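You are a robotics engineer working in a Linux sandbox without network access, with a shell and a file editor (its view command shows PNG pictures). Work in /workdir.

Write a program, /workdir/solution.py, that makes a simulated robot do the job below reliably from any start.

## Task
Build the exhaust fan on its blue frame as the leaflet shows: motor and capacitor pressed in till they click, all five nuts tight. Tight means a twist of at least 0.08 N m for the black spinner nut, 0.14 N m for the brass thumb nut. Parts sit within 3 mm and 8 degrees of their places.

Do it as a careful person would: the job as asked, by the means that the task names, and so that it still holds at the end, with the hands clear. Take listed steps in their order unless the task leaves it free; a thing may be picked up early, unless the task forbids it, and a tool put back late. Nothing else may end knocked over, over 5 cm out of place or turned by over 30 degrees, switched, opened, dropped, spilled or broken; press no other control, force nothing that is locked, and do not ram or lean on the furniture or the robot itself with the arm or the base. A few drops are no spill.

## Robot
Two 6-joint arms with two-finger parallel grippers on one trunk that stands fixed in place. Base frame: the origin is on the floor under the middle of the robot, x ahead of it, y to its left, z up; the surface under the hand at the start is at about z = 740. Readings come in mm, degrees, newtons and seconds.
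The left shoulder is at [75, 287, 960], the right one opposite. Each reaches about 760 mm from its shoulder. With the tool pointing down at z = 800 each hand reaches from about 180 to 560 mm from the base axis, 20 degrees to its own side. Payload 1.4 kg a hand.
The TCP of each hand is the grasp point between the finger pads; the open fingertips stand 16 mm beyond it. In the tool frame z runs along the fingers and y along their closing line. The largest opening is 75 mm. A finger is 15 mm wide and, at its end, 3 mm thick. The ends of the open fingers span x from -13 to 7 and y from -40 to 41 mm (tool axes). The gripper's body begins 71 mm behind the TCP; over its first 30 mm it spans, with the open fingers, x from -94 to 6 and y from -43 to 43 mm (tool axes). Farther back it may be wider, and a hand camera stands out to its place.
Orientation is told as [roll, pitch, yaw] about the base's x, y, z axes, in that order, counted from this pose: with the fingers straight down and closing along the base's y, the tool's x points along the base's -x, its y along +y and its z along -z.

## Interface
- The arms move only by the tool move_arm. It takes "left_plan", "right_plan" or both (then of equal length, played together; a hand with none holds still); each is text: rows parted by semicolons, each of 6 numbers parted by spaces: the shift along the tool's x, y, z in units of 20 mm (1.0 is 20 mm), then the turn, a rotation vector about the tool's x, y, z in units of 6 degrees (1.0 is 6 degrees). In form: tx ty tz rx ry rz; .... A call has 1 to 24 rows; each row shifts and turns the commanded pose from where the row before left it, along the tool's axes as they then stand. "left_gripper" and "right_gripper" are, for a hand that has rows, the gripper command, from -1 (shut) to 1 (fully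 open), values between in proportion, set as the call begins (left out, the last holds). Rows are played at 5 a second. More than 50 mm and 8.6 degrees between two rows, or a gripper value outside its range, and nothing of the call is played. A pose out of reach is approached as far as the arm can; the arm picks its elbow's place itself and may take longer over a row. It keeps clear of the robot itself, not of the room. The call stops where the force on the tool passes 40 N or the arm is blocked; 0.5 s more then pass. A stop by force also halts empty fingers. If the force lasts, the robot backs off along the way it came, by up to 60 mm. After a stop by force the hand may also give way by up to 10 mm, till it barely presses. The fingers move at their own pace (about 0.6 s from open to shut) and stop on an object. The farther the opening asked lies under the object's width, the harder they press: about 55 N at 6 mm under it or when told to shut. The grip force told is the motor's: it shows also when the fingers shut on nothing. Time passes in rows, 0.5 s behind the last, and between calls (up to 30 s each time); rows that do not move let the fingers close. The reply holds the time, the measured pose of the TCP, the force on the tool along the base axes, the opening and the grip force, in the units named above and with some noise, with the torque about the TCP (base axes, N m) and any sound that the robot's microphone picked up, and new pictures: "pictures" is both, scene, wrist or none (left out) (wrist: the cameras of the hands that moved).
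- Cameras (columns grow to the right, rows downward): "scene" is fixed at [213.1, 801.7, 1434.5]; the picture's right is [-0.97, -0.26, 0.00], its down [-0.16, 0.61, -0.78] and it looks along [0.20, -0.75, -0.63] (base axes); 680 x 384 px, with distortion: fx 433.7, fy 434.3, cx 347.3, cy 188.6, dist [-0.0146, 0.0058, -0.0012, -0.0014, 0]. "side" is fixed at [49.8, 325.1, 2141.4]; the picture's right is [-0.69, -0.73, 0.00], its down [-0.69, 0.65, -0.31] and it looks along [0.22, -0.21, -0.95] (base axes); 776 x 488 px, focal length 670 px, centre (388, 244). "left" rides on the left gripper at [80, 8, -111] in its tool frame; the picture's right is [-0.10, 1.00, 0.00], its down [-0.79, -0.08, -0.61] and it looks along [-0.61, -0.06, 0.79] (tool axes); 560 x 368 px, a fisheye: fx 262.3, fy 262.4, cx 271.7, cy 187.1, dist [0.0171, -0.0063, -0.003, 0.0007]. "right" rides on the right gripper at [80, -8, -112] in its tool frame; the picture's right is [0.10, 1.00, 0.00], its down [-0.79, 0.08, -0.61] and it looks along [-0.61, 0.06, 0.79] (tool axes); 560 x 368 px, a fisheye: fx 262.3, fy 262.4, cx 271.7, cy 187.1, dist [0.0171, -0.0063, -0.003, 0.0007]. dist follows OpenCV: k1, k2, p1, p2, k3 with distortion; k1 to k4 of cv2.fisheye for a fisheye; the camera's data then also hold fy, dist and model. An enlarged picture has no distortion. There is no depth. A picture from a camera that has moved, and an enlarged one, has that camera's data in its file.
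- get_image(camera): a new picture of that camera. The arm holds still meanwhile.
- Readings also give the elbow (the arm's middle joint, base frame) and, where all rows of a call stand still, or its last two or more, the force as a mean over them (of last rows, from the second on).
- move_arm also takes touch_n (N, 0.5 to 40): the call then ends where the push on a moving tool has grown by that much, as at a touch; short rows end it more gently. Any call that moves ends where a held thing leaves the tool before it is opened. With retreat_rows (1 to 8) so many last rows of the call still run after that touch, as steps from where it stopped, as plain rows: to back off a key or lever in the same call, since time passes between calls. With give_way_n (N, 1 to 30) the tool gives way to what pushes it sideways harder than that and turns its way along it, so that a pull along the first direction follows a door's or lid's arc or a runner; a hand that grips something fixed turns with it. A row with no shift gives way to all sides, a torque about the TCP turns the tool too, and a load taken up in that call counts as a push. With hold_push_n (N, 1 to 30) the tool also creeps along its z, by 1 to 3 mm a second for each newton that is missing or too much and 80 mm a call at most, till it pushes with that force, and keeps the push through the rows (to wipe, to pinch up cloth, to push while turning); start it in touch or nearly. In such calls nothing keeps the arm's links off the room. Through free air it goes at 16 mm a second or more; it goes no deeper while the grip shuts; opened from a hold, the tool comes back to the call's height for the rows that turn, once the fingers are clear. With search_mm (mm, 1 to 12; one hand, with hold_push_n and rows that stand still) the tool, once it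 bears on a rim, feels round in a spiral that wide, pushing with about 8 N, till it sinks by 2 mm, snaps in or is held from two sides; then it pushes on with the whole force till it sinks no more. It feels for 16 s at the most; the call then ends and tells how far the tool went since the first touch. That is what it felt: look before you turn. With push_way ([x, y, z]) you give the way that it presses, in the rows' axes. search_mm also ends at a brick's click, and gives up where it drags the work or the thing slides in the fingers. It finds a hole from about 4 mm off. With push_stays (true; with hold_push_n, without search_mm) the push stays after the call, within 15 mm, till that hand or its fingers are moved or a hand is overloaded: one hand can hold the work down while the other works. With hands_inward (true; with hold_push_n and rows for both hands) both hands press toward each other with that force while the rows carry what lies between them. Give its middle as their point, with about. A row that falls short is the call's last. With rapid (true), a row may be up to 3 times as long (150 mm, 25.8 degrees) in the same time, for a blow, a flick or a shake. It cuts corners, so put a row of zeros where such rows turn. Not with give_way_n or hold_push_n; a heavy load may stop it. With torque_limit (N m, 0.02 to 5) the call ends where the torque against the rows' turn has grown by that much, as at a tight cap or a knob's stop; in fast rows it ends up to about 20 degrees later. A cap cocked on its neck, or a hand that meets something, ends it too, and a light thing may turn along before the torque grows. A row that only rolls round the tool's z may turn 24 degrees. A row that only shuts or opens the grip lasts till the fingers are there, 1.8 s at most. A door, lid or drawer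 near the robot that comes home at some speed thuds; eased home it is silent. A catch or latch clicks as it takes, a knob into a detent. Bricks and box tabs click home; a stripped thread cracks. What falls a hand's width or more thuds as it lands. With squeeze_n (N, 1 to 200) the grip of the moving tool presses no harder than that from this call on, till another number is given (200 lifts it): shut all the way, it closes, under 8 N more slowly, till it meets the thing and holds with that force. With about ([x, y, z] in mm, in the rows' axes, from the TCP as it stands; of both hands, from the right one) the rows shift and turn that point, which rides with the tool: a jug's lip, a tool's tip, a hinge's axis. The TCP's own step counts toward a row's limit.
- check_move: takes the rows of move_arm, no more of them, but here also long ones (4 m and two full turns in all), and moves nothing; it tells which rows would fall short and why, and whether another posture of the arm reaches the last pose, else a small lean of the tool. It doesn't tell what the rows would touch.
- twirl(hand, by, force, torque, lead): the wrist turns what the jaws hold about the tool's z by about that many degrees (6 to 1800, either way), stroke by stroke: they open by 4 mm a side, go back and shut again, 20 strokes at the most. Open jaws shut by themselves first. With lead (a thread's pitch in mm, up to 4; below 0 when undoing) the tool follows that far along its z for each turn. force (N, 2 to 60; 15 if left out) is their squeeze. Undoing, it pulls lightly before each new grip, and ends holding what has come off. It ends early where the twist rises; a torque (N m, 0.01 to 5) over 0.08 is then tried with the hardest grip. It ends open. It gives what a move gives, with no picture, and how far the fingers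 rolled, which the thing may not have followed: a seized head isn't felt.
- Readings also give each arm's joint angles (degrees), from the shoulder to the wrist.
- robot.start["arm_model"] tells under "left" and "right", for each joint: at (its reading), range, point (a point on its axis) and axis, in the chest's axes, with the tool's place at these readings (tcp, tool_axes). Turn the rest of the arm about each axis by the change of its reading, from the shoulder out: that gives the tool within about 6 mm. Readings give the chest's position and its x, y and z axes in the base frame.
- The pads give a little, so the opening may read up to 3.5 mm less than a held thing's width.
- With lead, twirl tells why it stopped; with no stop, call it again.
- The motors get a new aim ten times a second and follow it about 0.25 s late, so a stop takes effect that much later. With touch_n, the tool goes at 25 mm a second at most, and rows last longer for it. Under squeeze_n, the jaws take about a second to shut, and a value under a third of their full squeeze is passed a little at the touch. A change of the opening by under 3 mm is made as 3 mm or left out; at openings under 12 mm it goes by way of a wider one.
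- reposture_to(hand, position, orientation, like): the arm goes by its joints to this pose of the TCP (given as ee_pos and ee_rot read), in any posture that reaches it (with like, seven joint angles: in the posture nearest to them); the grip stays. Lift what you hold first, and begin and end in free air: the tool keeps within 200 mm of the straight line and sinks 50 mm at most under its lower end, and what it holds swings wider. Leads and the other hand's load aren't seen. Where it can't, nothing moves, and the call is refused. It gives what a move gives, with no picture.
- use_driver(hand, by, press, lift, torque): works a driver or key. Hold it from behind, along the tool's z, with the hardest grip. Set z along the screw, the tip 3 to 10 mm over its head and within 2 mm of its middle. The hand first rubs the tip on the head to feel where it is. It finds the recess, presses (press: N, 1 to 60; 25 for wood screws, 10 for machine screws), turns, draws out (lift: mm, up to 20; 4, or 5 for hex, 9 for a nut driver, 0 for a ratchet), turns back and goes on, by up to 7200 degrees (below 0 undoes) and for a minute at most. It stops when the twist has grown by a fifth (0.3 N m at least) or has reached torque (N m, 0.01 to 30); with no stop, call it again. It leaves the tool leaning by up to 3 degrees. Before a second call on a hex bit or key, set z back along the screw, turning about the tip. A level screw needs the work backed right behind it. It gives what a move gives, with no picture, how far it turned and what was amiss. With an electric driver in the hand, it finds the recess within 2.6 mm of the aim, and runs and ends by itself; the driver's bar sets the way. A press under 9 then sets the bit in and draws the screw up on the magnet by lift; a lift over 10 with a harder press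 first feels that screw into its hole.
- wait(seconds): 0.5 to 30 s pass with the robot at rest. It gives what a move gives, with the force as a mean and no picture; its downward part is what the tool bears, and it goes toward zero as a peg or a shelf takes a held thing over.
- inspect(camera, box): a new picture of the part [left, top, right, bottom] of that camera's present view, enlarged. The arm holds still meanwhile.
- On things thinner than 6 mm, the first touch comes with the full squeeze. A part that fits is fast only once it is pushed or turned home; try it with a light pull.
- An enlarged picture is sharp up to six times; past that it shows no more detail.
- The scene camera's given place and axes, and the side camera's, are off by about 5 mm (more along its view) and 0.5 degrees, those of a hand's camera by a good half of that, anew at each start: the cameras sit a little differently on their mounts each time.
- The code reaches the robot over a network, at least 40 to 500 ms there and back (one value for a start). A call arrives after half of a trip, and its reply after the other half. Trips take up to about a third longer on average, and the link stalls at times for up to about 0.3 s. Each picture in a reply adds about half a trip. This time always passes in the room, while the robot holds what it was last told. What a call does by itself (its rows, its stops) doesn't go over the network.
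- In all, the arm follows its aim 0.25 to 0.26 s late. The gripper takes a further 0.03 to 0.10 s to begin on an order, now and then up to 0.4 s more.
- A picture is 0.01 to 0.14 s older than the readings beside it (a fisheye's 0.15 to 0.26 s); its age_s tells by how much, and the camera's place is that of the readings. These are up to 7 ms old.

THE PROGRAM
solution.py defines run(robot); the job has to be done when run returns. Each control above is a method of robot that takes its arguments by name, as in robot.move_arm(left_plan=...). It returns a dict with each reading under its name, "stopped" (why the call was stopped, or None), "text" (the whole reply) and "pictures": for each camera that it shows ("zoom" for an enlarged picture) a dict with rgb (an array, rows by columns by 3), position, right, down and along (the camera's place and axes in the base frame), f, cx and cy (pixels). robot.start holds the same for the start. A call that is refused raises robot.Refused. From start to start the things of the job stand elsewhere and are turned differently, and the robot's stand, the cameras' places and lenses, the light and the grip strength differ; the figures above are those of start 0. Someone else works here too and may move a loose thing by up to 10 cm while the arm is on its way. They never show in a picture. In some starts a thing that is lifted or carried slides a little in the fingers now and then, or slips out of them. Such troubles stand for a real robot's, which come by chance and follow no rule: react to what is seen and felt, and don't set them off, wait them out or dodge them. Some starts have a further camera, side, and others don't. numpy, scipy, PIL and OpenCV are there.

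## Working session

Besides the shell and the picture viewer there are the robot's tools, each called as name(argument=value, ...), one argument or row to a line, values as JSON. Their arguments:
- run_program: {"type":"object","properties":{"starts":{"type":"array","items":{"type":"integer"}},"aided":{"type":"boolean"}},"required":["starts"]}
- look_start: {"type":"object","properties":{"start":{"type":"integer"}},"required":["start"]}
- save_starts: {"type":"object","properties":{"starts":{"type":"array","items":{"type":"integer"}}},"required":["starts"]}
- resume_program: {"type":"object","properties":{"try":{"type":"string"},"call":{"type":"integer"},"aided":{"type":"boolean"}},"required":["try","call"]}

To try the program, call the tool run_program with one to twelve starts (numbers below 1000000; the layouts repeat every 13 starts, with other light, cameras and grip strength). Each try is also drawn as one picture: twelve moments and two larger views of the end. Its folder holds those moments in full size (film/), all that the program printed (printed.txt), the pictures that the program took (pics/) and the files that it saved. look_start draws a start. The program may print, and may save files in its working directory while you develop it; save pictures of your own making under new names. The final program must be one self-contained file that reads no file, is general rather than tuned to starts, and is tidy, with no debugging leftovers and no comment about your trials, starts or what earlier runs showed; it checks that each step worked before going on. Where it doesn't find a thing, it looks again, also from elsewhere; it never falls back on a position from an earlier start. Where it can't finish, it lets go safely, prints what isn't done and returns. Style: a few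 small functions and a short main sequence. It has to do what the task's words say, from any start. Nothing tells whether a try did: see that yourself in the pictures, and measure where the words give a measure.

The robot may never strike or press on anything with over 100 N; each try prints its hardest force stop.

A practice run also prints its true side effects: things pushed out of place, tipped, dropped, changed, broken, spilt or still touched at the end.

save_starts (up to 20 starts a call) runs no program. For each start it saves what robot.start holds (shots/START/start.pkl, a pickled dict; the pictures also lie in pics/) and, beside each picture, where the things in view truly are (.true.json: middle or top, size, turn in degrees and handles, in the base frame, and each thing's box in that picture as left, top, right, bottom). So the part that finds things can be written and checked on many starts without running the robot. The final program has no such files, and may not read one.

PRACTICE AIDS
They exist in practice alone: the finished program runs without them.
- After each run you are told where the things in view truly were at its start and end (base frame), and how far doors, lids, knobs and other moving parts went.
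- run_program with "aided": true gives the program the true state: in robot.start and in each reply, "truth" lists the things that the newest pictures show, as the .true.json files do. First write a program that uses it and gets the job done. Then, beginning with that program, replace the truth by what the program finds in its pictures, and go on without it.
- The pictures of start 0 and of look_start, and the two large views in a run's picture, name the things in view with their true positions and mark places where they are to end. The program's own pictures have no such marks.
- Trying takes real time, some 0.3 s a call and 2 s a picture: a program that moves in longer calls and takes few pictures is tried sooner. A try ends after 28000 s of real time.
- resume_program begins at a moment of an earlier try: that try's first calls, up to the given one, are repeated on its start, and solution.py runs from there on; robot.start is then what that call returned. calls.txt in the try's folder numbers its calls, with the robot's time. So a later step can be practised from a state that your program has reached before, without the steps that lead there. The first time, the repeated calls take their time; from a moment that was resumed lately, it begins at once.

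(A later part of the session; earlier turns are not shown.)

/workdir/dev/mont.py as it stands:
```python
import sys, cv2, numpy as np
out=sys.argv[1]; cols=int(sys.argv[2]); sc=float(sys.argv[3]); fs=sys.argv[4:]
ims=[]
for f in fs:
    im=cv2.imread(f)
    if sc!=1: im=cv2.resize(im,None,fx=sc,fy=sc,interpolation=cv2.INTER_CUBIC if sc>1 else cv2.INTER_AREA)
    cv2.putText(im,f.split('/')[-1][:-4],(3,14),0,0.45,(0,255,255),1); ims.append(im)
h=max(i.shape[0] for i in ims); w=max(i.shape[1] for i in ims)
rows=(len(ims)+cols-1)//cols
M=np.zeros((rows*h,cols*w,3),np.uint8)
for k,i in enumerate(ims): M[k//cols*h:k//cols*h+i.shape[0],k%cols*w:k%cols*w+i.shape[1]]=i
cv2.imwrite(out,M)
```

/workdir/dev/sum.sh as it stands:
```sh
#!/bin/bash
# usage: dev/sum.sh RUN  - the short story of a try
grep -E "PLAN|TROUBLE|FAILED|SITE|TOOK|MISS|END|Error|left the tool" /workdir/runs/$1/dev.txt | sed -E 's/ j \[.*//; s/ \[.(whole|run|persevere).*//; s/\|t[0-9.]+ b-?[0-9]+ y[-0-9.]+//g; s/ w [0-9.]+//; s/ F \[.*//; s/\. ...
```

run_program(
  starts=[633387,538486,838528,397582,852843,751405,215273,687681,92412,323007,819414,999192],
)

```text
start 633387: the program ran to its end; ended at 2427 s after 1292 calls; force stops 0; side effects: none; picture: runs/052_start633387/film.png
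truly, at the start (base frame, mm): blue exhaust fan frame middle [456.0, 104.0, 791.0], turned -89.0 degrees; yellow shaft collar middle [309.0, 26.0, 746.0], turned 176.0 degrees; small red rotor middle [286.0, 117.0, 755.0], turned -6.0 degrees; cream duct ring middle [307.0, 321.0, 756.0], turned -90.0 degrees; small black guard middle [508.0, 404.0, 759.0], turned -166.0 degrees; long spacer middle [351.0, -54.0, 786.0], turned 92.0 degrees; long spacer middle [352.0, -104.0, 786.0], turned 92.0 degrees; long spacer middle [354.0, -154.0, 786.0], turned 92.0 degrees; long spacer middle [356.0, -204.0, 786.0], turned 92.0 degrees; small grey motor middle [540.0, 236.0, 762.0], turned -67.0 degrees; small round capacitor middle [556.0, -179.0, 750.0], turned -55.0 degrees; black spinner nut middle [472.0, -207.0, 749.0], turned -49.0 degrees; brass thumb nut middle [434.0, -47.0, 747.0], turned -143.0 degrees; brass thumb nut middle [584.0, 146.0, 747.0], turned 83.0 degrees; brass thumb nut middle [482.0, -99.0, 747.0], turned -166.0 degrees; brass thumb nut middle [631.0, -108.0, 747.0], turned -42.0 degrees
truly, at the end (base frame, mm): blue exhaust fan frame middle [310.0, 75.0, 791.0], turned 0.0 degrees; yellow shaft collar middle [309.0, 74.0, 791.0], turned 142.0 degrees; small red rotor middle [309.0, 76.0, 812.0], turned 61.0 degrees; cream duct ring middle [310.0, 75.0, 808.0], turned 1.0 degrees; small black guard middle [310.0, 74.0, 844.0], turned 91.0 degrees; long spacer middle [376.0, 10.0, 784.0], turned 157.0 degrees; long spacer middle [376.0, 141.0, 784.0], turned 81.0 degrees; long spacer middle [245.0, 8.0, 784.0], turned 121.0 degrees; long spacer middle [244.0, 140.0, 784.0], turned 151.0 degrees; small grey motor middle [310.0, 70.0,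 792.0], turned 1.0 degrees; small round capacitor middle [363.0, 75.0, 766.0], turned 10.0 degrees; black spinner nut middle [310.0, 75.0, 836.0], turned -8.0 degrees; brass thumb nut middle [376.0, 9.0, 835.0], turned 36.0 degrees; brass thumb nut middle [244.0, 8.0, 835.0], turned 110.0 degrees; brass thumb nut middle [375.0, 141.0, 835.0], turned 38.0 degrees; brass thumb nut middle [243.0, 140.0, 835.0], turned -127.0 degrees
The fan is built.
['#518 no grip takes the rotor to its place', '#578 no grip takes the rotor to its place']

start 538486: the program ran to its end; ended at 2190 s after 1240 calls; force stops 0; side effects: none; picture: runs/052_start538486/film.png
truly, at the start (base frame, mm): blue exhaust fan frame middle [466.0, 63.0, 791.0], turned -93.0 degrees; yellow shaft collar middle [451.0, -110.0, 746.0], turned -125.0 degrees; small red rotor middle [282.0, 52.0, 755.0], turned -121.0 degrees; cream duct ring middle [375.0, 307.0, 756.0], turned -96.0 degrees; small black guard middle [557.0, 255.0, 759.0], turned 178.0 degrees; long spacer middle [368.0, -85.0, 786.0], turned 90.0 degrees; long spacer middle [368.0, -135.0, 786.0], turned 90.0 degrees; long spacer middle [368.0, -185.0, 786.0], turned 90.0 degrees; long spacer middle [368.0, -235.0, 786.0], turned 90.0 degrees; small grey motor middle [569.0, -94.0, 762.0], turned -175.0 degrees; small round capacitor middle [447.0, -293.0, 750.0], turned -71.0 degrees; black spinner nut middle [346.0, -288.0, 749.0], turned -7.0 degrees; brass thumb nut middle [238.0, -323.0, 747.0], turned 77.0 degrees; brass thumb nut middle [490.0, -210.0, 747.0], turned 107.0 degrees; brass thumb nut middle [286.0, -319.0, 747.0], turned -39.0 degrees; brass thumb nut middle [213.0, -138.0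, 747.0], turned -171.0 degrees
truly, at the end (base frame, mm): blue exhaust fan frame middle [328.0, 50.0, 791.0], turned 177.0 degrees; yellow shaft collar middle [328.0, 49.0, 791.0], turned 44.0 degrees; small red rotor middle [328.0, 48.0, 812.0], turned -126.0 degrees; cream duct ring middle [327.0, 49.0, 808.0], turned 177.0 degrees; small black guard middle [328.0, 50.0, 844.0], turned 177.0 degrees; long spacer middle [391.0, -20.0, 784.0], turned 67.0 degrees; long spacer middle [397.0, 111.0, 784.0], turned 76.0 degrees; long spacer middle [259.0, -13.0, 784.0], turned 38.0 degrees; long spacer middle [265.0, 119.0, 784.0], turned 79.0 degrees; small grey motor middle [328.0, 55.0, 792.0], turned 177.0 degrees; small round capacitor middle [275.0, 52.0, 766.0], turned 116.0 degrees; black spinner nut middle [328.0, 50.0, 836.0], turned -149.0 degrees; brass thumb nut middle [266.0, 119.0, 835.0], turned 68.0 degrees; brass thumb nut middle [397.0, 112.0, 835.0], turned -106.0 degrees; brass thumb nut middle [258.0, -13.0, 835.0], turned 108.0 degrees; brass thumb nut middle [390.0, -20.0, 835.0], turned -23.0 degrees
The fan is built.
['#135 the rotor is not where it was']

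start 838528: the program ran to its end; ended at 2290 s after 1231 calls; force stops 0; side effects: none; picture: runs/052_start838528/film.png
truly, at the start (base frame, mm): blue exhaust fan frame middle [584.0, 14.0, 791.0], turned -168.0 degrees; yellow shaft collar middle [409.0, -356.0, 746.0], turned 64.0 degrees; small red rotor middle [394.0, 12.0, 755.0], turned 35.0 degrees; cream duct ring middle [386.0, 310.0, 756.0], turned -50.0 degrees; small black guard middle [682.0, 248.0, 759.0], turned -101.0 degrees; long spacer middle [468.0, -135.0, 786.0], turned 90.0 degrees; long spacer middle [468.0, -185.0, 786.0], turned 90.0 degrees; long spacer middle [468.0, -235.0, 786.0], turned 90.0 degrees; long spacer middle [468.0, -285.0, 786.0], turned 90.0 degrees; small grey motor middle [673.0, -393.0, 762.0], turned -91.0 degrees; small round capacitor middle [541.0, -269.0, 750.0], turned 81.0 degrees; black spinner nut middle [375.0, -202.0, 757.0], turned 94.0 degrees; brass thumb nut middle [473.0, 140.0, 747.0], turned -92.0 degrees; brass thumb nut middle [659.0, -131.0, 747.0], turned -158.0 degrees; brass thumb nut middle [549.0, -349.0, 747.0], turned -168.0 degrees; brass thumb nut middle [370.0, -148.0, 755.0], turned 130.0 degrees
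truly, at the end (base frame, mm): blue exhaust fan frame middle [368.0, 14.0, 791.0], turned -180.0 degrees; yellow shaft collar middle [369.0, 14.0, 791.0], turned -150.0 degrees; small red rotor middle [369.0, 13.0, 812.0], turned -120.0 degrees; cream duct ring middle [369.0, 14.0, 808.0], turned 0.0 degrees; small black guard middle [369.0, 15.0, 844.0], turned -180.0 degrees; long spacer middle [433.0, 80.0, 784.0], turned 138.0 degrees; long spacer middle [434.0, -51.0, 784.0], turned -131.0 degrees; long spacer middle [302.0, -52.0, 784.0], turned 64.0 degrees; long spacer middle [302.0, 80.0, 784.0], turned 40.0 degrees; small grey motor middle [368.0, 19.0, 792.0], turned 180.0 degrees; small round capacitor middle [315.0, 14.0, 766.0], turned -70.0 degrees; black spinner nut middle [368.0, 14.0, 836.0], turned 33.0 degrees; brass thumb nut middle [434.0, -52.0, 835.0], turned -140.0 degrees; brass thumb nut middle [302.0, -52.0, 835.0], turned -110.0 degrees; brass thumb nut middle [302.0, 80.0, 835.0], turned -126.0 degrees; brass thumb nut middle [434.0, 80.0, 835.0], turned 82.0 degrees
The fan is built.
['#91 there is no room to work on the frame']

start 397582: the program ran to its end; ended at 2694 s after 1401 calls; force stops 0; side effects: none; picture: runs/052_start397582/film.png
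truly, at the start (base frame, mm): blue exhaust fan frame middle [468.0, 115.0, 791.0], turned -90.0 degrees; yellow shaft collar middle [469.0, -168.0, 746.0], turned 163.0 degrees; small red rotor middle [296.0, 157.0, 755.0], turned -65.0 degrees; cream duct ring middle [310.0, 339.0, 756.0], turned -99.0 degrees; small black guard middle [526.0, 355.0, 759.0], turned -175.0 degrees; long spacer middle [373.0, -66.0, 786.0], turned 91.0 degrees; long spacer middle [374.0, -116.0, 786.0], turned 91.0 degrees; long spacer middle [375.0, -166.0, 786.0], turned 91.0 degrees; long spacer middle [375.0, -216.0, 786.0], turned 91.0 degrees; small grey motor middle [481.0, -28.0, 762.0], turned 104.0 degrees; small round capacitor middle [595.0, 200.0, 750.0], turned -161.0 degrees; black spinner nut middle [605.0, -59.0, 749.0], turned -4.0 degrees; brass thumb nut middle [302.0, 39.0, 747.0], turned -55.0 degrees; brass thumb nut middle [533.0, -140.0, 747.0], turned -49.0 degrees; brass thumb nut middle [263.0, -58.0, 755.0], turned -179.0 degrees; brass thumb nut middle [460.0, -124.0, 747.0], turned 1.0 degrees
truly, at the end (base frame, mm): blue exhaust fan frame middle [326.0, 61.0, 791.0], turned 0.0 degrees; yellow shaft collar middle [327.0, 61.0, 791.0], turned 164.0 degrees; small red rotor middle [326.0, 63.0, 812.0], turned 44.0 degrees; cream duct ring middle [326.0, 61.0, 808.0], turned -90.0 degrees; small black guard middle [327.0, 61.0, 844.0], turned 180.0 degrees; long spacer middle [392.0, -5.0, 784.0], turned 161.0 degrees; long spacer middle [393.0, 126.0, 784.0], turned 80.0 degrees; long spacer middle [260.0, -5.0, 784.0], turned 65.0 degrees; long spacer middle [260.0, 127.0, 784.0], turned -177.0 degrees; small grey motor middle [326.0, 56.0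, 792.0], turned 0.0 degrees; small round capacitor middle [379.0, 61.0, 766.0], turned 127.0 degrees; black spinner nut middle [326.0, 61.0, 836.0], turned 135.0 degrees; brass thumb nut middle [260.0, 127.0, 835.0], turned 17.0 degrees; brass thumb nut middle [260.0, -5.0, 835.0], turned -13.0 degrees; brass thumb nut middle [392.0, -5.0, 835.0], turned -5.0 degrees; brass thumb nut middle [392.0, 127.0, 835.0], turned -91.0 degrees
The fan is built.
['#374 the capacitor is not where it was', '#595 no grip takes the rotor to its place', '#646 no grip takes the rotor to its place']

start 852843: the program ran to its end; ended at 2888 s after 1579 calls; force stops 0; side effects: none; picture: runs/052_start852843/film.png
truly, at the start (base frame, mm): blue exhaust fan frame middle [521.0, -34.0, 791.0], turned -91.0 degrees; yellow shaft collar middle [265.0, -224.0, 746.0], turned -147.0 degrees; small red rotor middle [334.0, -19.0, 755.0], turned -22.0 degrees; cream duct ring middle [392.0, 157.0, 756.0], turned -94.0 degrees; small black guard middle [598.0, 176.0, 759.0], turned -1.0 degrees; long spacer middle [418.0, -185.0, 786.0], turned 90.0 degrees; long spacer middle [418.0, -235.0, 786.0], turned 90.0 degrees; long spacer middle [418.0, -285.0, 786.0], turned 90.0 degrees; long spacer middle [418.0, -335.0, 786.0], turned 90.0 degrees; small grey motor middle [520.0, -200.0, 762.0], turned -42.0 degrees; small round capacitor middle [694.0, -295.0, 750.0], turned -148.0 degrees; black spinner nut middle [638.0, -165.0, 749.0], turned 99.0 degrees; brass thumb nut middle [499.0, -354.0, 747.0], turned -90.0 degrees; brass thumb nut middle [565.0, -284.0, 747.0], turned 91.0 degrees; brass thumb nut middle [285.0, -176.0, 751.0], turned -87.0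 degrees; brass thumb nut middle [456.0, -283.0, 750.0], turned 138.0 degrees
truly, at the end (base frame, mm): blue exhaust fan frame middle [355.0, -26.0, 791.0], turned -92.0 degrees; yellow shaft collar middle [355.0, -26.0, 791.0], turned -108.0 degrees; small red rotor middle [357.0, -27.0, 812.0], turned -73.0 degrees; cream duct ring middle [355.0, -26.0, 808.0], turned -92.0 degrees; small black guard middle [354.0, -26.0, 844.0], turned -92.0 degrees; long spacer middle [424.0, 37.0, 784.0], turned 150.0 degrees; long spacer middle [419.0, -95.0, 784.0], turned 140.0 degrees; long spacer middle [292.0, 43.0, 784.0], turned 25.0 degrees; long spacer middle [286.0, -89.0, 784.0], turned 99.0 degrees; small grey motor middle [350.0, -26.0, 792.0], turned -92.0 degrees; small round capacitor middle [353.0, -79.0, 766.0], turned 64.0 degrees; black spinner nut middle [355.0, -26.0, 836.0], turned -23.0 degrees; brass thumb nut middle [292.0, 42.0, 835.0], turned 140.0 degrees; brass thumb nut middle [419.0, -95.0, 835.0], turned 107.0 degrees; brass thumb nut middle [287.0, -90.0, 835.0], turned -143.0 degrees; brass thumb nut middle [424.0, 37.0, 835.0], turned -13.0 degrees
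The fan is built.
['#156 no grip takes the thumb nut to its place', '#391 the right arm was stopped on its way: stopped in r', '#551 no grip takes the capacitor to its place', '#746 the rotor is not where it was', '#1393 no grip takes the thumb nut to its place', '#1485 the thumb nut did not stay where it was put']

start 751405: the program ran to its end; ended at 2193 s after 1099 calls; force stops 0; side effects: none; picture: runs/052_start751405/film.png
truly, at the start (base frame, mm): blue exhaust fan frame middle [573.0, 99.0, 791.0], turned -88.0 degrees; yellow shaft collar middle [495.0, -161.0, 746.0], turned -15.0 degrees; small red rotor middle [340.0, 130.0, 755.0], turned 174.0 degrees; cream duct ring middle [377.0, 337.0, 756.0], turned -176.0 degrees; small black guard middle [582.0, 344.0, 759.0], turned -105.0 degrees; long spacer middle [397.0, 18.0, 786.0], turned 95.0 degrees; long spacer middle [402.0, -32.0, 786.0], turned 95.0 degrees; long spacer middle [406.0, -82.0, 786.0], turned 95.0 degrees; long spacer middle [410.0, -131.0, 786.0], turned 95.0 degrees; small grey motor middle [606.0, -101.0, 762.0], turned -137.0 degrees; small round capacitor middle [485.0, -17.0, 750.0], turned 83.0 degrees; black spinner nut middle [503.0, -74.0, 749.0], turned -29.0 degrees; brass thumb nut middle [530.0, -295.0, 747.0], turned -151.0 degrees; brass thumb nut middle [324.0, 30.0, 755.0], turned 69.0 degrees; brass thumb nut middle [504.0, -232.0, 747.0], turned -126.0 degrees; brass thumb nut middle [310.0, -42.0, 755.0], turned -44.0 degrees
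truly, at the end (base frame, mm): blue exhaust fan frame middle [350.0, 148.0, 791.0], turned -1.0 degrees; yellow shaft collar middle [350.0, 148.0, 791.0], turned 45.0 degrees; small red rotor middle [349.0, 149.0, 812.0], turned 79.0 degrees; cream duct ring middle [349.0, 149.0, 808.0], turned 90.0 degrees; small black guard middle [350.0, 148.0, 844.0], turned 179.0 degrees; long spacer middle [416.0, 82.0, 784.0], turned 114.0 degrees; long spacer middle [417.0, 214.0, 784.0], turned -66.0 degrees; long spacer middle [283.0, 83.0, 784.0], turned 101.0 degrees; long spacer middle [284.0, 214.0, 784.0], turned 43.0 degrees; small grey motor middle [350.0, 143.0, 792.0], turned 0.0 degrees; small round capacitor middle [403.0, 148.0, 766.0], turned 66.0 degrees; black spinner nut middle [350.0, 148.0, 836.0], turned 80.0 degrees; brass thumb nut middle [284.0, 215.0, 835.0], turned 122.0 degrees; brass thumb nut middle [415.0, 82.0, 835.0], turned 163.0 degrees; brass thumb nut middle [283.0, 83.0, 835.0], turned 111.0 degrees; brass thumb nut middle [416.0, 214.0, 835.0], turned -136.0 degrees
The fan is built.
[]

start 215273: the program ran to its end; ended at 2441 s after 1282 calls; force stops 0; side effects: none; picture: runs/052_start215273/film.png
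truly, at the start (base frame, mm): blue exhaust fan frame middle [560.0, 69.0, 791.0], turned -77.0 degrees; yellow shaft collar middle [297.0, -76.0, 754.0], turned -176.0 degrees; small red rotor middle [354.0, 50.0, 755.0], turned -151.0 degrees; cream duct ring middle [346.0, 373.0, 756.0], turned 124.0 degrees; small black guard middle [589.0, 363.0, 759.0], turned -134.0 degrees; long spacer middle [405.0, -74.0, 786.0], turned 88.0 degrees; long spacer middle [403.0, -124.0, 786.0], turned 88.0 degrees; long spacer middle [401.0, -174.0, 786.0], turned 88.0 degrees; long spacer middle [400.0, -224.0, 786.0], turned 88.0 degrees; small grey motor middle [642.0, -226.0, 762.0], turned -103.0 degrees; small round capacitor middle [468.0, -266.0, 750.0], turned 100.0 degrees; black spinner nut middle [574.0, -317.0, 749.0], turned 63.0 degrees; brass thumb nut middle [522.0, -254.0, 747.0], turned 19.0 degrees; brass thumb nut middle [631.0, -117.0, 747.0], turned -53.0 degrees; brass thumb nut middle [503.0, -194.0, 747.0], turned -9.0 degrees; brass thumb nut middle [310.0, -286.0, 747.0], turned 56.0 degrees
truly, at the end (base frame, mm): blue exhaust fan frame middle [352.0, 47.0, 791.0], turned -90.0 degrees; yellow shaft collar middle [352.0, 47.0, 791.0], turned -67.0 degrees; small red rotor middle [354.0, 46.0, 812.0], turned -83.0 degrees; cream duct ring middle [351.0, 47.0, 808.0], turned 180.0 degrees; small black guard middle [351.0, 47.0, 844.0], turned 180.0 degrees; long spacer middle [417.0, -19.0, 784.0], turned 67.0 degrees; long spacer middle [418.0, 113.0, 784.0], turned 67.0 degrees; long spacer middle [286.0, -19.0, 784.0], turned 67.0 degrees; long spacer middle [286.0, 113.0, 784.0], turned 35.0 degrees; small grey motor middle [347.0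, 47.0, 792.0], turned -90.0 degrees; small round capacitor middle [352.0, -6.0, 766.0], turned -36.0 degrees; black spinner nut middle [352.0, 47.0, 836.0], turned 122.0 degrees; brass thumb nut middle [286.0, 113.0, 835.0], turned -116.0 degrees; brass thumb nut middle [418.0, 113.0, 835.0], turned 158.0 degrees; brass thumb nut middle [418.0, -19.0, 835.0], turned 44.0 degrees; brass thumb nut middle [286.0, -19.0, 835.0], turned 76.0 degrees
The fan is built.
['#380 the motor has swung in the fingers']

start 687681: the program ran to its end; ended at 2370 s after 1112 calls; force stops 0; side effects: none; picture: runs/052_start687681/film.png
truly, at the start (base frame, mm): blue exhaust fan frame middle [546.0, 68.0, 791.0], turned -175.0 degrees; yellow shaft collar middle [278.0, -67.0, 746.0], turned -161.0 degrees; small red rotor middle [286.0, 26.0, 755.0], turned -78.0 degrees; cream duct ring middle [298.0, 235.0, 756.0], turned -102.0 degrees; small black guard middle [537.0, 313.0, 759.0], turned 152.0 degrees; long spacer middle [368.0, -135.0, 786.0], turned 90.0 degrees; long spacer middle [368.0, -185.0, 786.0], turned 90.0 degrees; long spacer middle [368.0, -235.0, 786.0], turned 90.0 degrees; long spacer middle [368.0, -285.0, 786.0], turned 90.0 degrees; small grey motor middle [575.0, -89.0, 762.0], turned -95.0 degrees; small round capacitor middle [608.0, -304.0, 750.0], turned -32.0 degrees; black spinner nut middle [463.0, -206.0, 749.0], turned 110.0 degrees; brass thumb nut middle [392.0, -12.0, 747.0], turned -123.0 degrees; brass thumb nut middle [552.0, -275.0, 747.0], turned 97.0 degrees; brass thumb nut middle [445.0, -71.0, 747.0], turned 54.0 degrees; brass thumb nut middle [232.0, -216.0, 747.0], turned -11.0 degrees
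truly, at the end (base frame, mm): blue exhaust fan frame middle [326.0, -3.0, 791.0], turned 90.0 degrees; yellow shaft collar middle [326.0, -3.0, 791.0], turned 94.0 degrees; small red rotor middle [325.0, -4.0, 812.0], turned 161.0 degrees; cream duct ring middle [325.0, -3.0, 808.0], turned -90.0 degrees; small black guard middle [326.0, -4.0, 844.0], turned -180.0 degrees; long spacer middle [392.0, 63.0, 784.0], turned 78.0 degrees; long spacer middle [392.0, -69.0, 784.0], turned 71.0 degrees; long spacer middle [259.0, 63.0, 784.0], turned 5.0 degrees; long spacer middle [260.0, -70.0, 784.0], turned 132.0 degrees; small grey motor middle [331.0, -3.0, 792.0], turned 89.0 degrees; small round capacitor middle [325.0, 50.0, 766.0], turned 168.0 degrees; black spinner nut middle [326.0, -3.0, 836.0], turned -48.0 degrees; brass thumb nut middle [392.0, -69.0, 835.0], turned -154.0 degrees; brass thumb nut middle [260.0, -69.0, 835.0], turned -36.0 degrees; brass thumb nut middle [391.0, 63.0, 835.0], turned 105.0 degrees; brass thumb nut middle [259.0, 63.0, 835.0], turned 44.0 degrees
The fan is built.
['#440 the collar is not where it was']

start 92412: the program ran to its end; ended at 2308 s after 1201 calls; force stops 0; side effects: none; picture: runs/052_start92412/film.png
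truly, at the start (base frame, mm): blue exhaust fan frame middle [462.0, 103.0, 791.0], turned -96.0 degrees; yellow shaft collar middle [289.0, 15.0, 746.0], turned 103.0 degrees; small red rotor middle [282.0, 164.0, 755.0], turned 60.0 degrees; cream duct ring middle [312.0, 366.0, 756.0], turned -90.0 degrees; small black guard middle [528.0, 327.0, 759.0], turned -45.0 degrees; long spacer middle [368.0, -35.0, 786.0], turned 90.0 degrees; long spacer middle [368.0, -85.0, 786.0], turned 90.0 degrees; long spacer middle [368.0, -135.0, 786.0], turned 90.0 degrees; long spacer middle [368.0, -185.0, 786.0], turned 90.0 degrees; small grey motor middle [476.0, -65.0, 762.0], turned -86.0 degrees; small round capacitor middle [599.0, 41.0, 750.0], turned -64.0 degrees; black spinner nut middle [324.0, -60.0, 757.0], turned 137.0 degrees; brass thumb nut middle [479.0, -193.0, 747.0], turned 94.0 degrees; brass thumb nut middle [384.0, -265.0, 747.0], turned 55.0 degrees; brass thumb nut middle [243.0, 17.0, 747.0], turned 50.0 degrees; brass thumb nut middle [649.0, -188.0, 747.0], turned -97.0 degrees
truly, at the end (base frame, mm): blue exhaust fan frame middle [326.0, 117.0, 791.0], turned -103.0 degrees; yellow shaft collar middle [326.0, 117.0, 791.0], turned -88.0 degrees; small red rotor middle [326.0, 115.0, 812.0], turned -149.0 degrees; cream duct ring middle [326.0, 118.0, 808.0], turned -103.0 degrees; small black guard middle [326.0, 117.0, 844.0], turned -103.0 degrees; long spacer middle [376.0, 39.0, 784.0], turned 76.0 degrees; long spacer middle [406.0, 167.0, 784.0], turned 77.0 degrees; long spacer middle [247.0, 68.0, 784.0], turned 161.0 degrees; small grey motor middle [321.0, 119.0, 792.0], turned -103.0 degrees; small round capacitor middle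 [314.0, 66.0, 766.0], turned -70.0 degrees; black spinner nut middle [326.0, 117.0, 836.0], turned -126.0 degrees; brass thumb nut middle [247.0, 68.0, 835.0], turned 79.0 degrees; brass thumb nut middle [405.0, 167.0, 835.0], turned -93.0 degrees; brass thumb nut middle [376.0, 38.0, 835.0], turned 158.0 degrees; brass thumb nut middle [276.0, 197.0, 835.0], turned -75.0 degrees; brown spares box left lid wing middle [286.0, -433.0, 742.0], turned to 0.0 degrees (shut 90.0, open 0.0)
truly, parts that move: brown spares box left lid wing turns from 90 (shut) to 0 (open) degrees: 0 at the start, 0 to 0 on the way, 0 at the end
The fan is built.
['#299 the left arm was stopped on its way: stopped in ro', '#908 the thumb nut is not where it was']

start 323007: the program ran to its end; ended at 2241 s after 1165 calls; force stops 0; side effects: none; picture: runs/052_start323007/film.png
truly, at the start (base frame, mm): blue exhaust fan frame middle [503.0, 143.0, 791.0], turned -81.0 degrees; yellow shaft collar middle [462.0, -62.0, 746.0], turned -167.0 degrees; small red rotor middle [313.0, 130.0, 755.0], turned 102.0 degrees; cream duct ring middle [326.0, 343.0, 756.0], turned 81.0 degrees; small black guard middle [550.0, 386.0, 759.0], turned -120.0 degrees; long spacer middle [368.0, -35.0, 786.0], turned 90.0 degrees; long spacer middle [368.0, -85.0, 786.0], turned 90.0 degrees; long spacer middle [368.0, -135.0, 786.0], turned 90.0 degrees; long spacer middle [368.0, -185.0, 786.0], turned 90.0 degrees; small grey motor middle [577.0, -34.0, 762.0], turned -151.0 degrees; small round capacitor middle [532.0, -75.0, 750.0], turned -21.0 degrees; black spinner nut middle [410.0, -246.0, 749.0], turned -137.0 degrees; brass thumb nut middle [295.0, -138.0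, 755.0], turned 8.0 degrees; brass thumb nut middle [499.0, -12.0, 747.0], turned -108.0 degrees; brass thumb nut middle [457.0, -122.0, 747.0], turned -177.0 degrees; brass thumb nut middle [235.0, -170.0, 747.0], turned -178.0 degrees
truly, at the end (base frame, mm): blue exhaust fan frame middle [310.0, 99.0, 791.0], turned -88.0 degrees; yellow shaft collar middle [310.0, 99.0, 791.0], turned 102.0 degrees; small red rotor middle [311.0, 97.0, 812.0], turned -116.0 degrees; cream duct ring middle [309.0, 99.0, 808.0], turned 92.0 degrees; small black guard middle [310.0, 99.0, 844.0], turned -178.0 degrees; long spacer middle [378.0, 35.0, 784.0], turned 162.0 degrees; long spacer middle [374.0, 167.0, 784.0], turned 70.0 degrees; long spacer middle [245.0, 31.0, 784.0], turned 170.0 degrees; long spacer middle [241.0, 163.0, 784.0], turned -73.0 degrees; small grey motor middle [305.0, 99.0, 792.0], turned -88.0 degrees; small round capacitor middle [311.0, 46.0, 766.0], turned -35.0 degrees; black spinner nut middle [310.0, 99.0, 836.0], turned 75.0 degrees; brass thumb nut middle [373.0, 167.0, 835.0], turned -160.0 degrees; brass thumb nut middle [378.0, 35.0, 835.0], turned 98.0 degrees; brass thumb nut middle [246.0, 31.0, 835.0], turned -27.0 degrees; brass thumb nut middle [242.0, 163.0, 835.0], turned 38.0 degrees
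The fan is built.
['#503 no grip takes the rotor to its place', '#742 the spacer is not where it was']

start 819414: the program ran to its end; ended at 2371 s after 1216 calls; force stops 0; side effects: none; picture: runs/052_start819414/film.png
truly, at the start (base frame, mm): blue exhaust fan frame middle [471.0, 65.0, 791.0], turned -88.0 degrees; yellow shaft collar middle [250.0, -31.0, 746.0], turned -175.0 degrees; small red rotor middle [268.0, 86.0, 755.0], turned 141.0 degrees; cream duct ring middle [295.0, 302.0, 756.0], turned 99.0 degrees; small black guard middle [511.0, 274.0, 759.0], turned 89.0 degrees; long spacer middle [368.0, -85.0, 786.0], turned 90.0 degrees; long spacer middle [368.0, -135.0, 786.0], turned 90.0 degrees; long spacer middle [368.0, -185.0, 786.0], turned 90.0 degrees; long spacer middle [368.0, -235.0, 786.0], turned 90.0 degrees; small grey motor middle [659.0, -282.0, 762.0], turned -38.0 degrees; small round capacitor middle [316.0, -325.0, 750.0], turned 64.0 degrees; black spinner nut middle [449.0, -133.0, 749.0], turned 55.0 degrees; brass thumb nut middle [258.0, -297.0, 747.0], turned 163.0 degrees; brass thumb nut middle [585.0, 98.0, 747.0], turned -32.0 degrees; brass thumb nut middle [540.0, -200.0, 747.0], turned -141.0 degrees; brass thumb nut middle [597.0, -27.0, 747.0], turned -50.0 degrees
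truly, at the end (base frame, mm): blue exhaust fan frame middle [339.0, 61.0, 791.0], turned -105.0 degrees; yellow shaft collar middle [338.0, 61.0, 791.0], turned -31.0 degrees; small red rotor middle [340.0, 59.0, 812.0], turned -94.0 degrees; cream duct ring middle [338.0, 62.0, 808.0], turned 165.0 degrees; small black guard middle [339.0, 62.0, 844.0], turned 75.0 degrees; long spacer middle [419.0, 108.0, 784.0], turned 110.0 degrees; long spacer middle [386.0, -19.0, 784.0], turned 97.0 degrees; long spacer middle [258.0, 15.0, 784.0], turned -4.0 degrees; long spacer middle [292.0, 142.0, 784.0], turned 104.0 degrees; small grey motor middle [334.0, 62.0, 792.0], turned -105.0 degrees; small round capacitor middle [325.0, 10.0, 766.0], turned -45.0 degrees; black spinner nut middle [339.0, 61.0, 836.0], turned 39.0 degrees; brass thumb nut middle [291.0, 142.0, 835.0], turned -166.0 degrees; brass thumb nut middle [419.0, 108.0, 835.0], turned -167.0 degrees; brass thumb nut middle [258.0, 14.0, 835.0], turned -107.0 degrees; brass thumb nut middle [386.0, -19.0, 835.0], turned 0.0 degrees
The fan is built.
['#131 the rotor is not where it was']

start 999192: the program ran to its end; ended at 2352 s after 1357 calls; force stops 0; side effects: none; picture: runs/052_start999192/film.png
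truly, at the start (base frame, mm): blue exhaust fan frame middle [528.0, 42.0, 791.0], turned -86.0 degrees; yellow shaft collar middle [305.0, -217.0, 754.0], turned 20.0 degrees; small red rotor middle [330.0, 35.0, 755.0], turned 18.0 degrees; cream duct ring middle [374.0, 242.0, 756.0], turned -103.0 degrees; small black guard middle [580.0, 295.0, 759.0], turned 19.0 degrees; long spacer middle [418.0, -135.0, 786.0], turned 90.0 degrees; long spacer middle [418.0, -185.0, 786.0], turned 90.0 degrees; long spacer middle [418.0, -235.0, 786.0], turned 90.0 degrees; long spacer middle [418.0, -285.0, 786.0], turned 90.0 degrees; small grey motor middle [522.0, -166.0, 762.0], turned 152.0 degrees; small round capacitor middle [295.0, -69.0, 750.0], turned 4.0 degrees; black spinner nut middle [547.0, -278.0, 749.0], turned -174.0 degrees; brass thumb nut middle [346.0, -237.0, 755.0], turned 76.0 degrees; brass thumb nut middle [597.0, -76.0, 747.0], turned -142.0 degrees; brass thumb nut middle [722.0, -220.0, 747.0], turned 177.0 degrees; brass thumb nut middle [321.0, -365.0, 747.0], turned 51.0 degrees
truly, at the end (base frame, mm): blue exhaust fan frame middle [354.0, -3.0, 791.0], turned -92.0 degrees; yellow shaft collar middle [353.0, -3.0, 791.0], turned 128.0 degrees; small red rotor middle [356.0, -3.0, 812.0], turned -79.0 degrees; cream duct ring middle [353.0, -3.0, 808.0], turned -92.0 degrees; small black guard middle [353.0, -3.0, 844.0], turned -92.0 degrees; long spacer middle [422.0, 60.0, 784.0], turned 62.0 degrees; long spacer middle [417.0, -71.0, 784.0], turned 178.0 degrees; long spacer middle [285.0, -66.0, 784.0], turned -151.0 degrees; long spacer middle [290.0, 66.0, 784.0], turned 85.0 degrees; small grey motor middle [349.0, -3.0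, 792.0], turned -92.0 degrees; small round capacitor middle [352.0, -56.0, 766.0], turned -114.0 degrees; black spinner nut middle [354.0, -3.0, 836.0], turned -125.0 degrees; brass thumb nut middle [422.0, 61.0, 835.0], turned 134.0 degrees; brass thumb nut middle [417.0, -71.0, 835.0], turned -124.0 degrees; brass thumb nut middle [290.0, 65.0, 835.0], turned -180.0 degrees; brass thumb nut middle [285.0, -67.0, 835.0], turned 42.0 degrees
The fan is built.
['#204 the frame has slipped out of the fingers', '#447 the left arm was stopped on its way: stopped in ro']
```

```bash
cd /workdir; cp -r src dev/src_run052; for s in 633387 397582 323007; do echo == $s; dev/sum.sh 052_start$s 150 | grep -E "rotor|SITE|TOOK"; done; for s in 838528 852843; do echo == $s; dev/sum.sh 052_start$s 150 | grep -v spacer; done
```

```text
== 633387
 225 #127 SITE [310 70 740]
 225 #127 PLAN rotor right final [283 115 740] -> [304 -326 740] lean 0 -> 0
 877 #518 TROUBLE no grip takes the rotor to its place
 984 #578 TOOK STOCK [311 73 740] lacking []
 984 #578 TROUBLE no grip takes the rotor to its place
1063 #622 TOOK STOCK [311 73 740] lacking []
1063 #622 PLAN rotor right final [306 -327 740] -> [311 73 796] lean 10 -> 10
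== 397582
 190 #97 SITE [320 60 740]
 190 #97 PLAN rotor right final [285 161 740] -> [300 -338 740] lean 0 -> 0
 789 #427 TOOK STOCK [322 64 741] lacking []
1052 #595 TROUBLE no grip takes the rotor to its place
1137 #646 TOOK STOCK [322 63 741] lacking []
1137 #646 TROUBLE no grip takes the rotor to its place
1307 #752 TOOK STOCK [322 63 741] lacking []
1307 #752 PLAN rotor right final [300 -338 740] -> [322 63 797] lean 10 -> 10
== 323007
 162 #91 SITE [315 90 740]
 162 #91 PLAN rotor right final [318 129 740] -> [314 -310 740] lean 0 -> 0
 862 #503 TROUBLE no grip takes the rotor to its place
 934 #546 TOOK STOCK [316 91 740] lacking []
 934 #546 PLAN rotor right final [312 -308 740] -> [316 91 796] lean 10 -> 10
1365 #779 TOOK STOCK [315 95 740] lacking []
== 838528
 160 #91 TROUBLE there is no room to work on the frame
 270 #145 TOOK STOCK [588 4 739] lacking []
 270 #145 SITE [375 0 740]
 270 #145 PLAN rotor left final [391 3 740] -> [528 202 740] lean 0 -> 0
 316 #175 PLAN frame right final [588 4 739] -> [375 0 740] lean 35 -> 35
 534 #298 PLAN motor right via [710 -404 764] -> [578 -200 740] lean 45 -> 45
 590 #329 PLAN motor right final [579 -198 739] -> [376 -1 745] lean 20 -> 20
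 660 #369 PLAN capacitor right via [555 -287 750] -> [554 -220 749] lean 15 -> 15
 702 #397 PLAN capacitor right via [555 -219 749] -> [554 -240 740] lean 49 -> 40
 758 #431 PLAN capacitor right final [554 -238 741] -> [324 -0 745] lean 15 -> 15
 808 #468 PLAN collar right final [401 -368 740] -> [376 -0 785] lean 0 -> 0
 849 #494   LOWER MISS rel [ 1.  -1 50] [-0  0  0]
 866 #506 PLAN rotor left final [521 203 740] -> [376 -2 797] lean 10 -> 10
 914 #537 PLAN spinner nut right final [375 -203 748] -> [376 -3 826] lean 0 -> 0
 958 #565   LOWER MISS rel [ 1 -2  9] [-0 -0 -0. ]
1283 #740   LOWER MISS rel [-0  1 94] [ 0  0 -0]
1302 #752 PLAN duct left final [392 304 740] -> [373 6 791] lean 4 -> 5
1354 #787 PLAN guard left via [686 235 740] -> [606 202 740] lean 45 -> 45
1397 #818 PLAN guard left final [607 202 737] -> [372 2 824] lean 20 -> 20
1442 #849 PLAN guard right final [374 2 825] -> [375 0 824] lean 15 -> 15
1474 #871 PLAN thumb nut left via [367 -159 748] -> [514 222 740] lean 25 -> 25
1522 #901 PLAN thumb nut left final [517 221 739] -> [448 60 828] lean 0 -> 0
1685 #967 PLAN thumb nut left via [477 135 740] -> [366 140 740] lean 5 -> 5
1723 #996 PLAN thumb nut right final [367 139 740] -> [434 -63 826] lean 0 -> 0
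1894 #1064 PLAN thumb nut right via [655 -148 740] -> [546 -240 740] lean 40 -> 40
1936 #1096 PLAN thumb nut right final [554 -238 739] -> [312 -56 827] lean 0 -> 0
2105 #1160 PLAN thumb nut right final [541 -364 740] -> [309 72 827] lean 0 -> 0
2289 #1231 END pics 265 real 3935 cpu 240
== 852843
 179 #95 SITE [350 -20 740]
 179 #95 PLAN rotor right final [322 -5 740] -> [620 -360 740] lean 25 -> 25
 218 #124 PLAN collar right final [269 -217 740] -> [390 -90 740] lean 10 -> 10
 261 #156 TROUBLE no grip takes the thumb nut to its place ['bring_frame', 'clear_site', 'put_aside', 'fetch', 'plan_move']
 392 #215 TOOK STOCK [516 -27 739] lacking []
 392 #215 SITE [350 -20 740]
 392 #215 PLAN collar right final [396 -84 740] -> [506 -260 740] lean 0 -> 0
 432 #242 PLAN frame right final [516 -27 739] -> [350 -20 740] lean 20 -> 20
 662 #373 PLAN motor right via [548 -149 765] -> [553 -203 765] lean 16 -> 16
 696 #391 STOPPED move_arm stopped in row 24 (right hand): the held thing left the tool; the commanded pose is now the measured one
 696 #391 TROUBLE the right arm was stopped on its way: stopped in row 24 (right hand): the held thing left the tool; the commanded pose is now the me
 824 #456 TOOK STOCK [349 -19 739] lacking []
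 824 #456 PLAN motor right via [532 -159 765] -> [530 -164 740] lean 40 -> 50
 877 #485 PLAN motor right final [534 -163 739] -> [349 -19 744] lean 15 -> 15
 921 #509   LOWER MISS rel [-1 -1 12] [-0  0.   0]
 940 #525 PLAN rotor right final [621 -354 740] -> [532 -162 740] lean 30 -> 30
 974 #551 TROUBLE no grip takes the capacitor to its place
1063 #602 TOOK STOCK [348 -18 740] lacking []
1063 #602 PLAN capacitor right via [698 -294 750] -> [637 -228 750] lean 50 -> 20
1105 #628 PLAN capacitor right via [635 -221 752] -> [502 60 740] lean 40 -> 50
1161 #664 PLAN capacitor left final [503 62 742] -> [348 -71 745] lean 16 -> 15
1217 #709 PLAN collar right final [505 -259 740] -> [347 -19 784] lean 5 -> 5
1268 #743 PLAN rotor right final [536 -159 740] -> [349 -17 797] lean 10 -> 10
1274 #746 TROUBLE the rotor is not where it was
1356 #799 TOOK STOCK [348 -18 740] lacking []
1356 #799 PLAN rotor right final [550 -117 740] -> [348 -18 796] lean 15 -> 15
1399 #832 PLAN spinner nut right via [637 -148 740] -> [498 70 740] lean 35 -> 35
1439 #863 PLAN spinner nut left final [500 71 740] -> [350 -16 828] lean 0 -> 0
1801 #1063 PLAN duct left final [375 171 740] -> [353 -14 791] lean 1 -> 0
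1850 #1098 PLAN guard left final [589 190 740] -> [353 -16 824] lean 20 -> 20
1890 #1126   LOWER MISS rel [ 1 -1 13] [ 0 -0.  -0]
1904 #1138 PLAN guard right final [354 -17 824] -> [350 -20 824] lean 10 -> 10
1935 #1161 PLAN thumb nut right via [448 -275 745] -> [300 240 740] lean 12 -> 40
1984 #1192 PLAN thumb nut left final [303 246 746] -> [428 41 828] lean 1 -> 0
2162 #1262 PLAN thumb nut right final [561 -272 740] -> [406 -86 827] lean 0 -> 0
2336 #1330 PLAN thumb nut right final [498 -344 740] -> [295 54 827] lean 0 -> 0
2503 #1393 TROUBLE no grip takes the thumb nut to its place
2559 #1418 TOOK STOCK [348 -18 740] lacking []
2559 #1418 PLAN thumb nut right via [290 -167 751] -> [492 -232 752] lean 4 -> 4
2602 #1448 PLAN thumb nut right via [502 -229 752] -> [492 -240 740] lean 40 -> 50
2664 #1485 TROUBLE the thumb nut did not stay where it was put
2714 #1512 TOOK STOCK [347 -17 740] lacking []
2714 #1512 PLAN thumb nut right final [505 -235 740] -> [280 -81 827] lean 0 -> 0
2888 #1579 END pics 408 real 4955 cpu 520
```

```bash
cd /workdir && for s in 633387 397582 323007; do sed -n '/JOB 4/,/JOB 5/p' runs/052_start$s/dev.txt | grep -E "^      (rotor|frame|board)|lacking|examine rotor"| cut -c1-120; sed -n '/JOB 8/,/PLAN/p' runs/052_start$s/dev.txt | grep -E "examine rotor|TOOK|PLAN" | cut -c1-140; done; R=runs/052_start633387; python3 dev/mont.py v/m.png 3 0.6 $(ls $R/o*_rotor.jpg | tail -9 | head -6)
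```

```text
 516.5 #300   examine rotor mark 0.80 [302.3 -325.5 770.4|t179.5 b-166 y-180.0] 
 548.4 #318 PARTS lacking [] 
      frame [311.5 71.6 740.0|t0.0 b0 y0.1] 
      rotor [302.4 -325.5 770.1|t179.5 b-166 y-180.0] 
      board [301.5 -137.8 740.0|t0.0 b0 y2.0]
 833.8 #487 PLAN spacer right final [347.9 -211.9 748.1|t0.8 b50 y-0.1] -> [432.0 -148.0 740.0|t0.0 b0 y70.0] w 14.0 lean 1 -> 0 j [ 18.  26
 483.1 #264   examine rotor mark 0.13 [342.8 -322.7 739.9|t0.1 b-155 y0.0] 
 497.2 #273   examine rotor mark 0.62 [299.6 -338.6 770.4|t179.9 b165 y-180.0] 
 497.2 #274   examine rotor mark 0.43 [289.3 -318.2 769.9|t179.7 b10 y-180.0] 
 497.2 #275   examine rotor mark 0.39 [276.4 -342.6 769.9|t179.7 b-63 y-180.0] 
 497.2 #276   examine rotor mark 0.63 [296.4 -337.2 740.2|t0.1 b105 y0.0] 
 506.5 #280 PARTS lacking [] 
      frame [321.9 61.9 740.0|t0.0 b0 y0.2] 
      rotor [296.4 -337.2 740.1|t0.1 b105 y0.0] 
      board [319.1 -147.0 740.0|t0.0 b0 y1.1]
1013.5 #567 PLAN thumb nut right final [395.0 -296.9 740.0|t0.1 b142 y-0.0] -> [446.0 -240.0 740.0|t0.0 b0 y0.0] w 22.5 lean 0 -> 0 j [ -4. 
 401.4 #227   examine rotor mark 0.64 [315.9 -308.3 770.6|t179.5 b167 y-180.0] 
 406.8 #230 PARTS lacking [] 
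      frame [315.5 89.6 740.0|t0.0 b-0 y-90.0] 
      rotor [316.0 -308.3 770.1|t179.5 b167 y-180.0] 
      board [321.5 -119.9 740.0|t0.0 b0 y-0.5]
 779.2 #444 PLAN spinner nut right final [405.5 -256.4 740.1|t0.4 b88 y-0.0] -> [446.0 -188.0 740.0|t0.0 b0 y0.0] w 25.8 lean 0 -> 0 j [  1.
```

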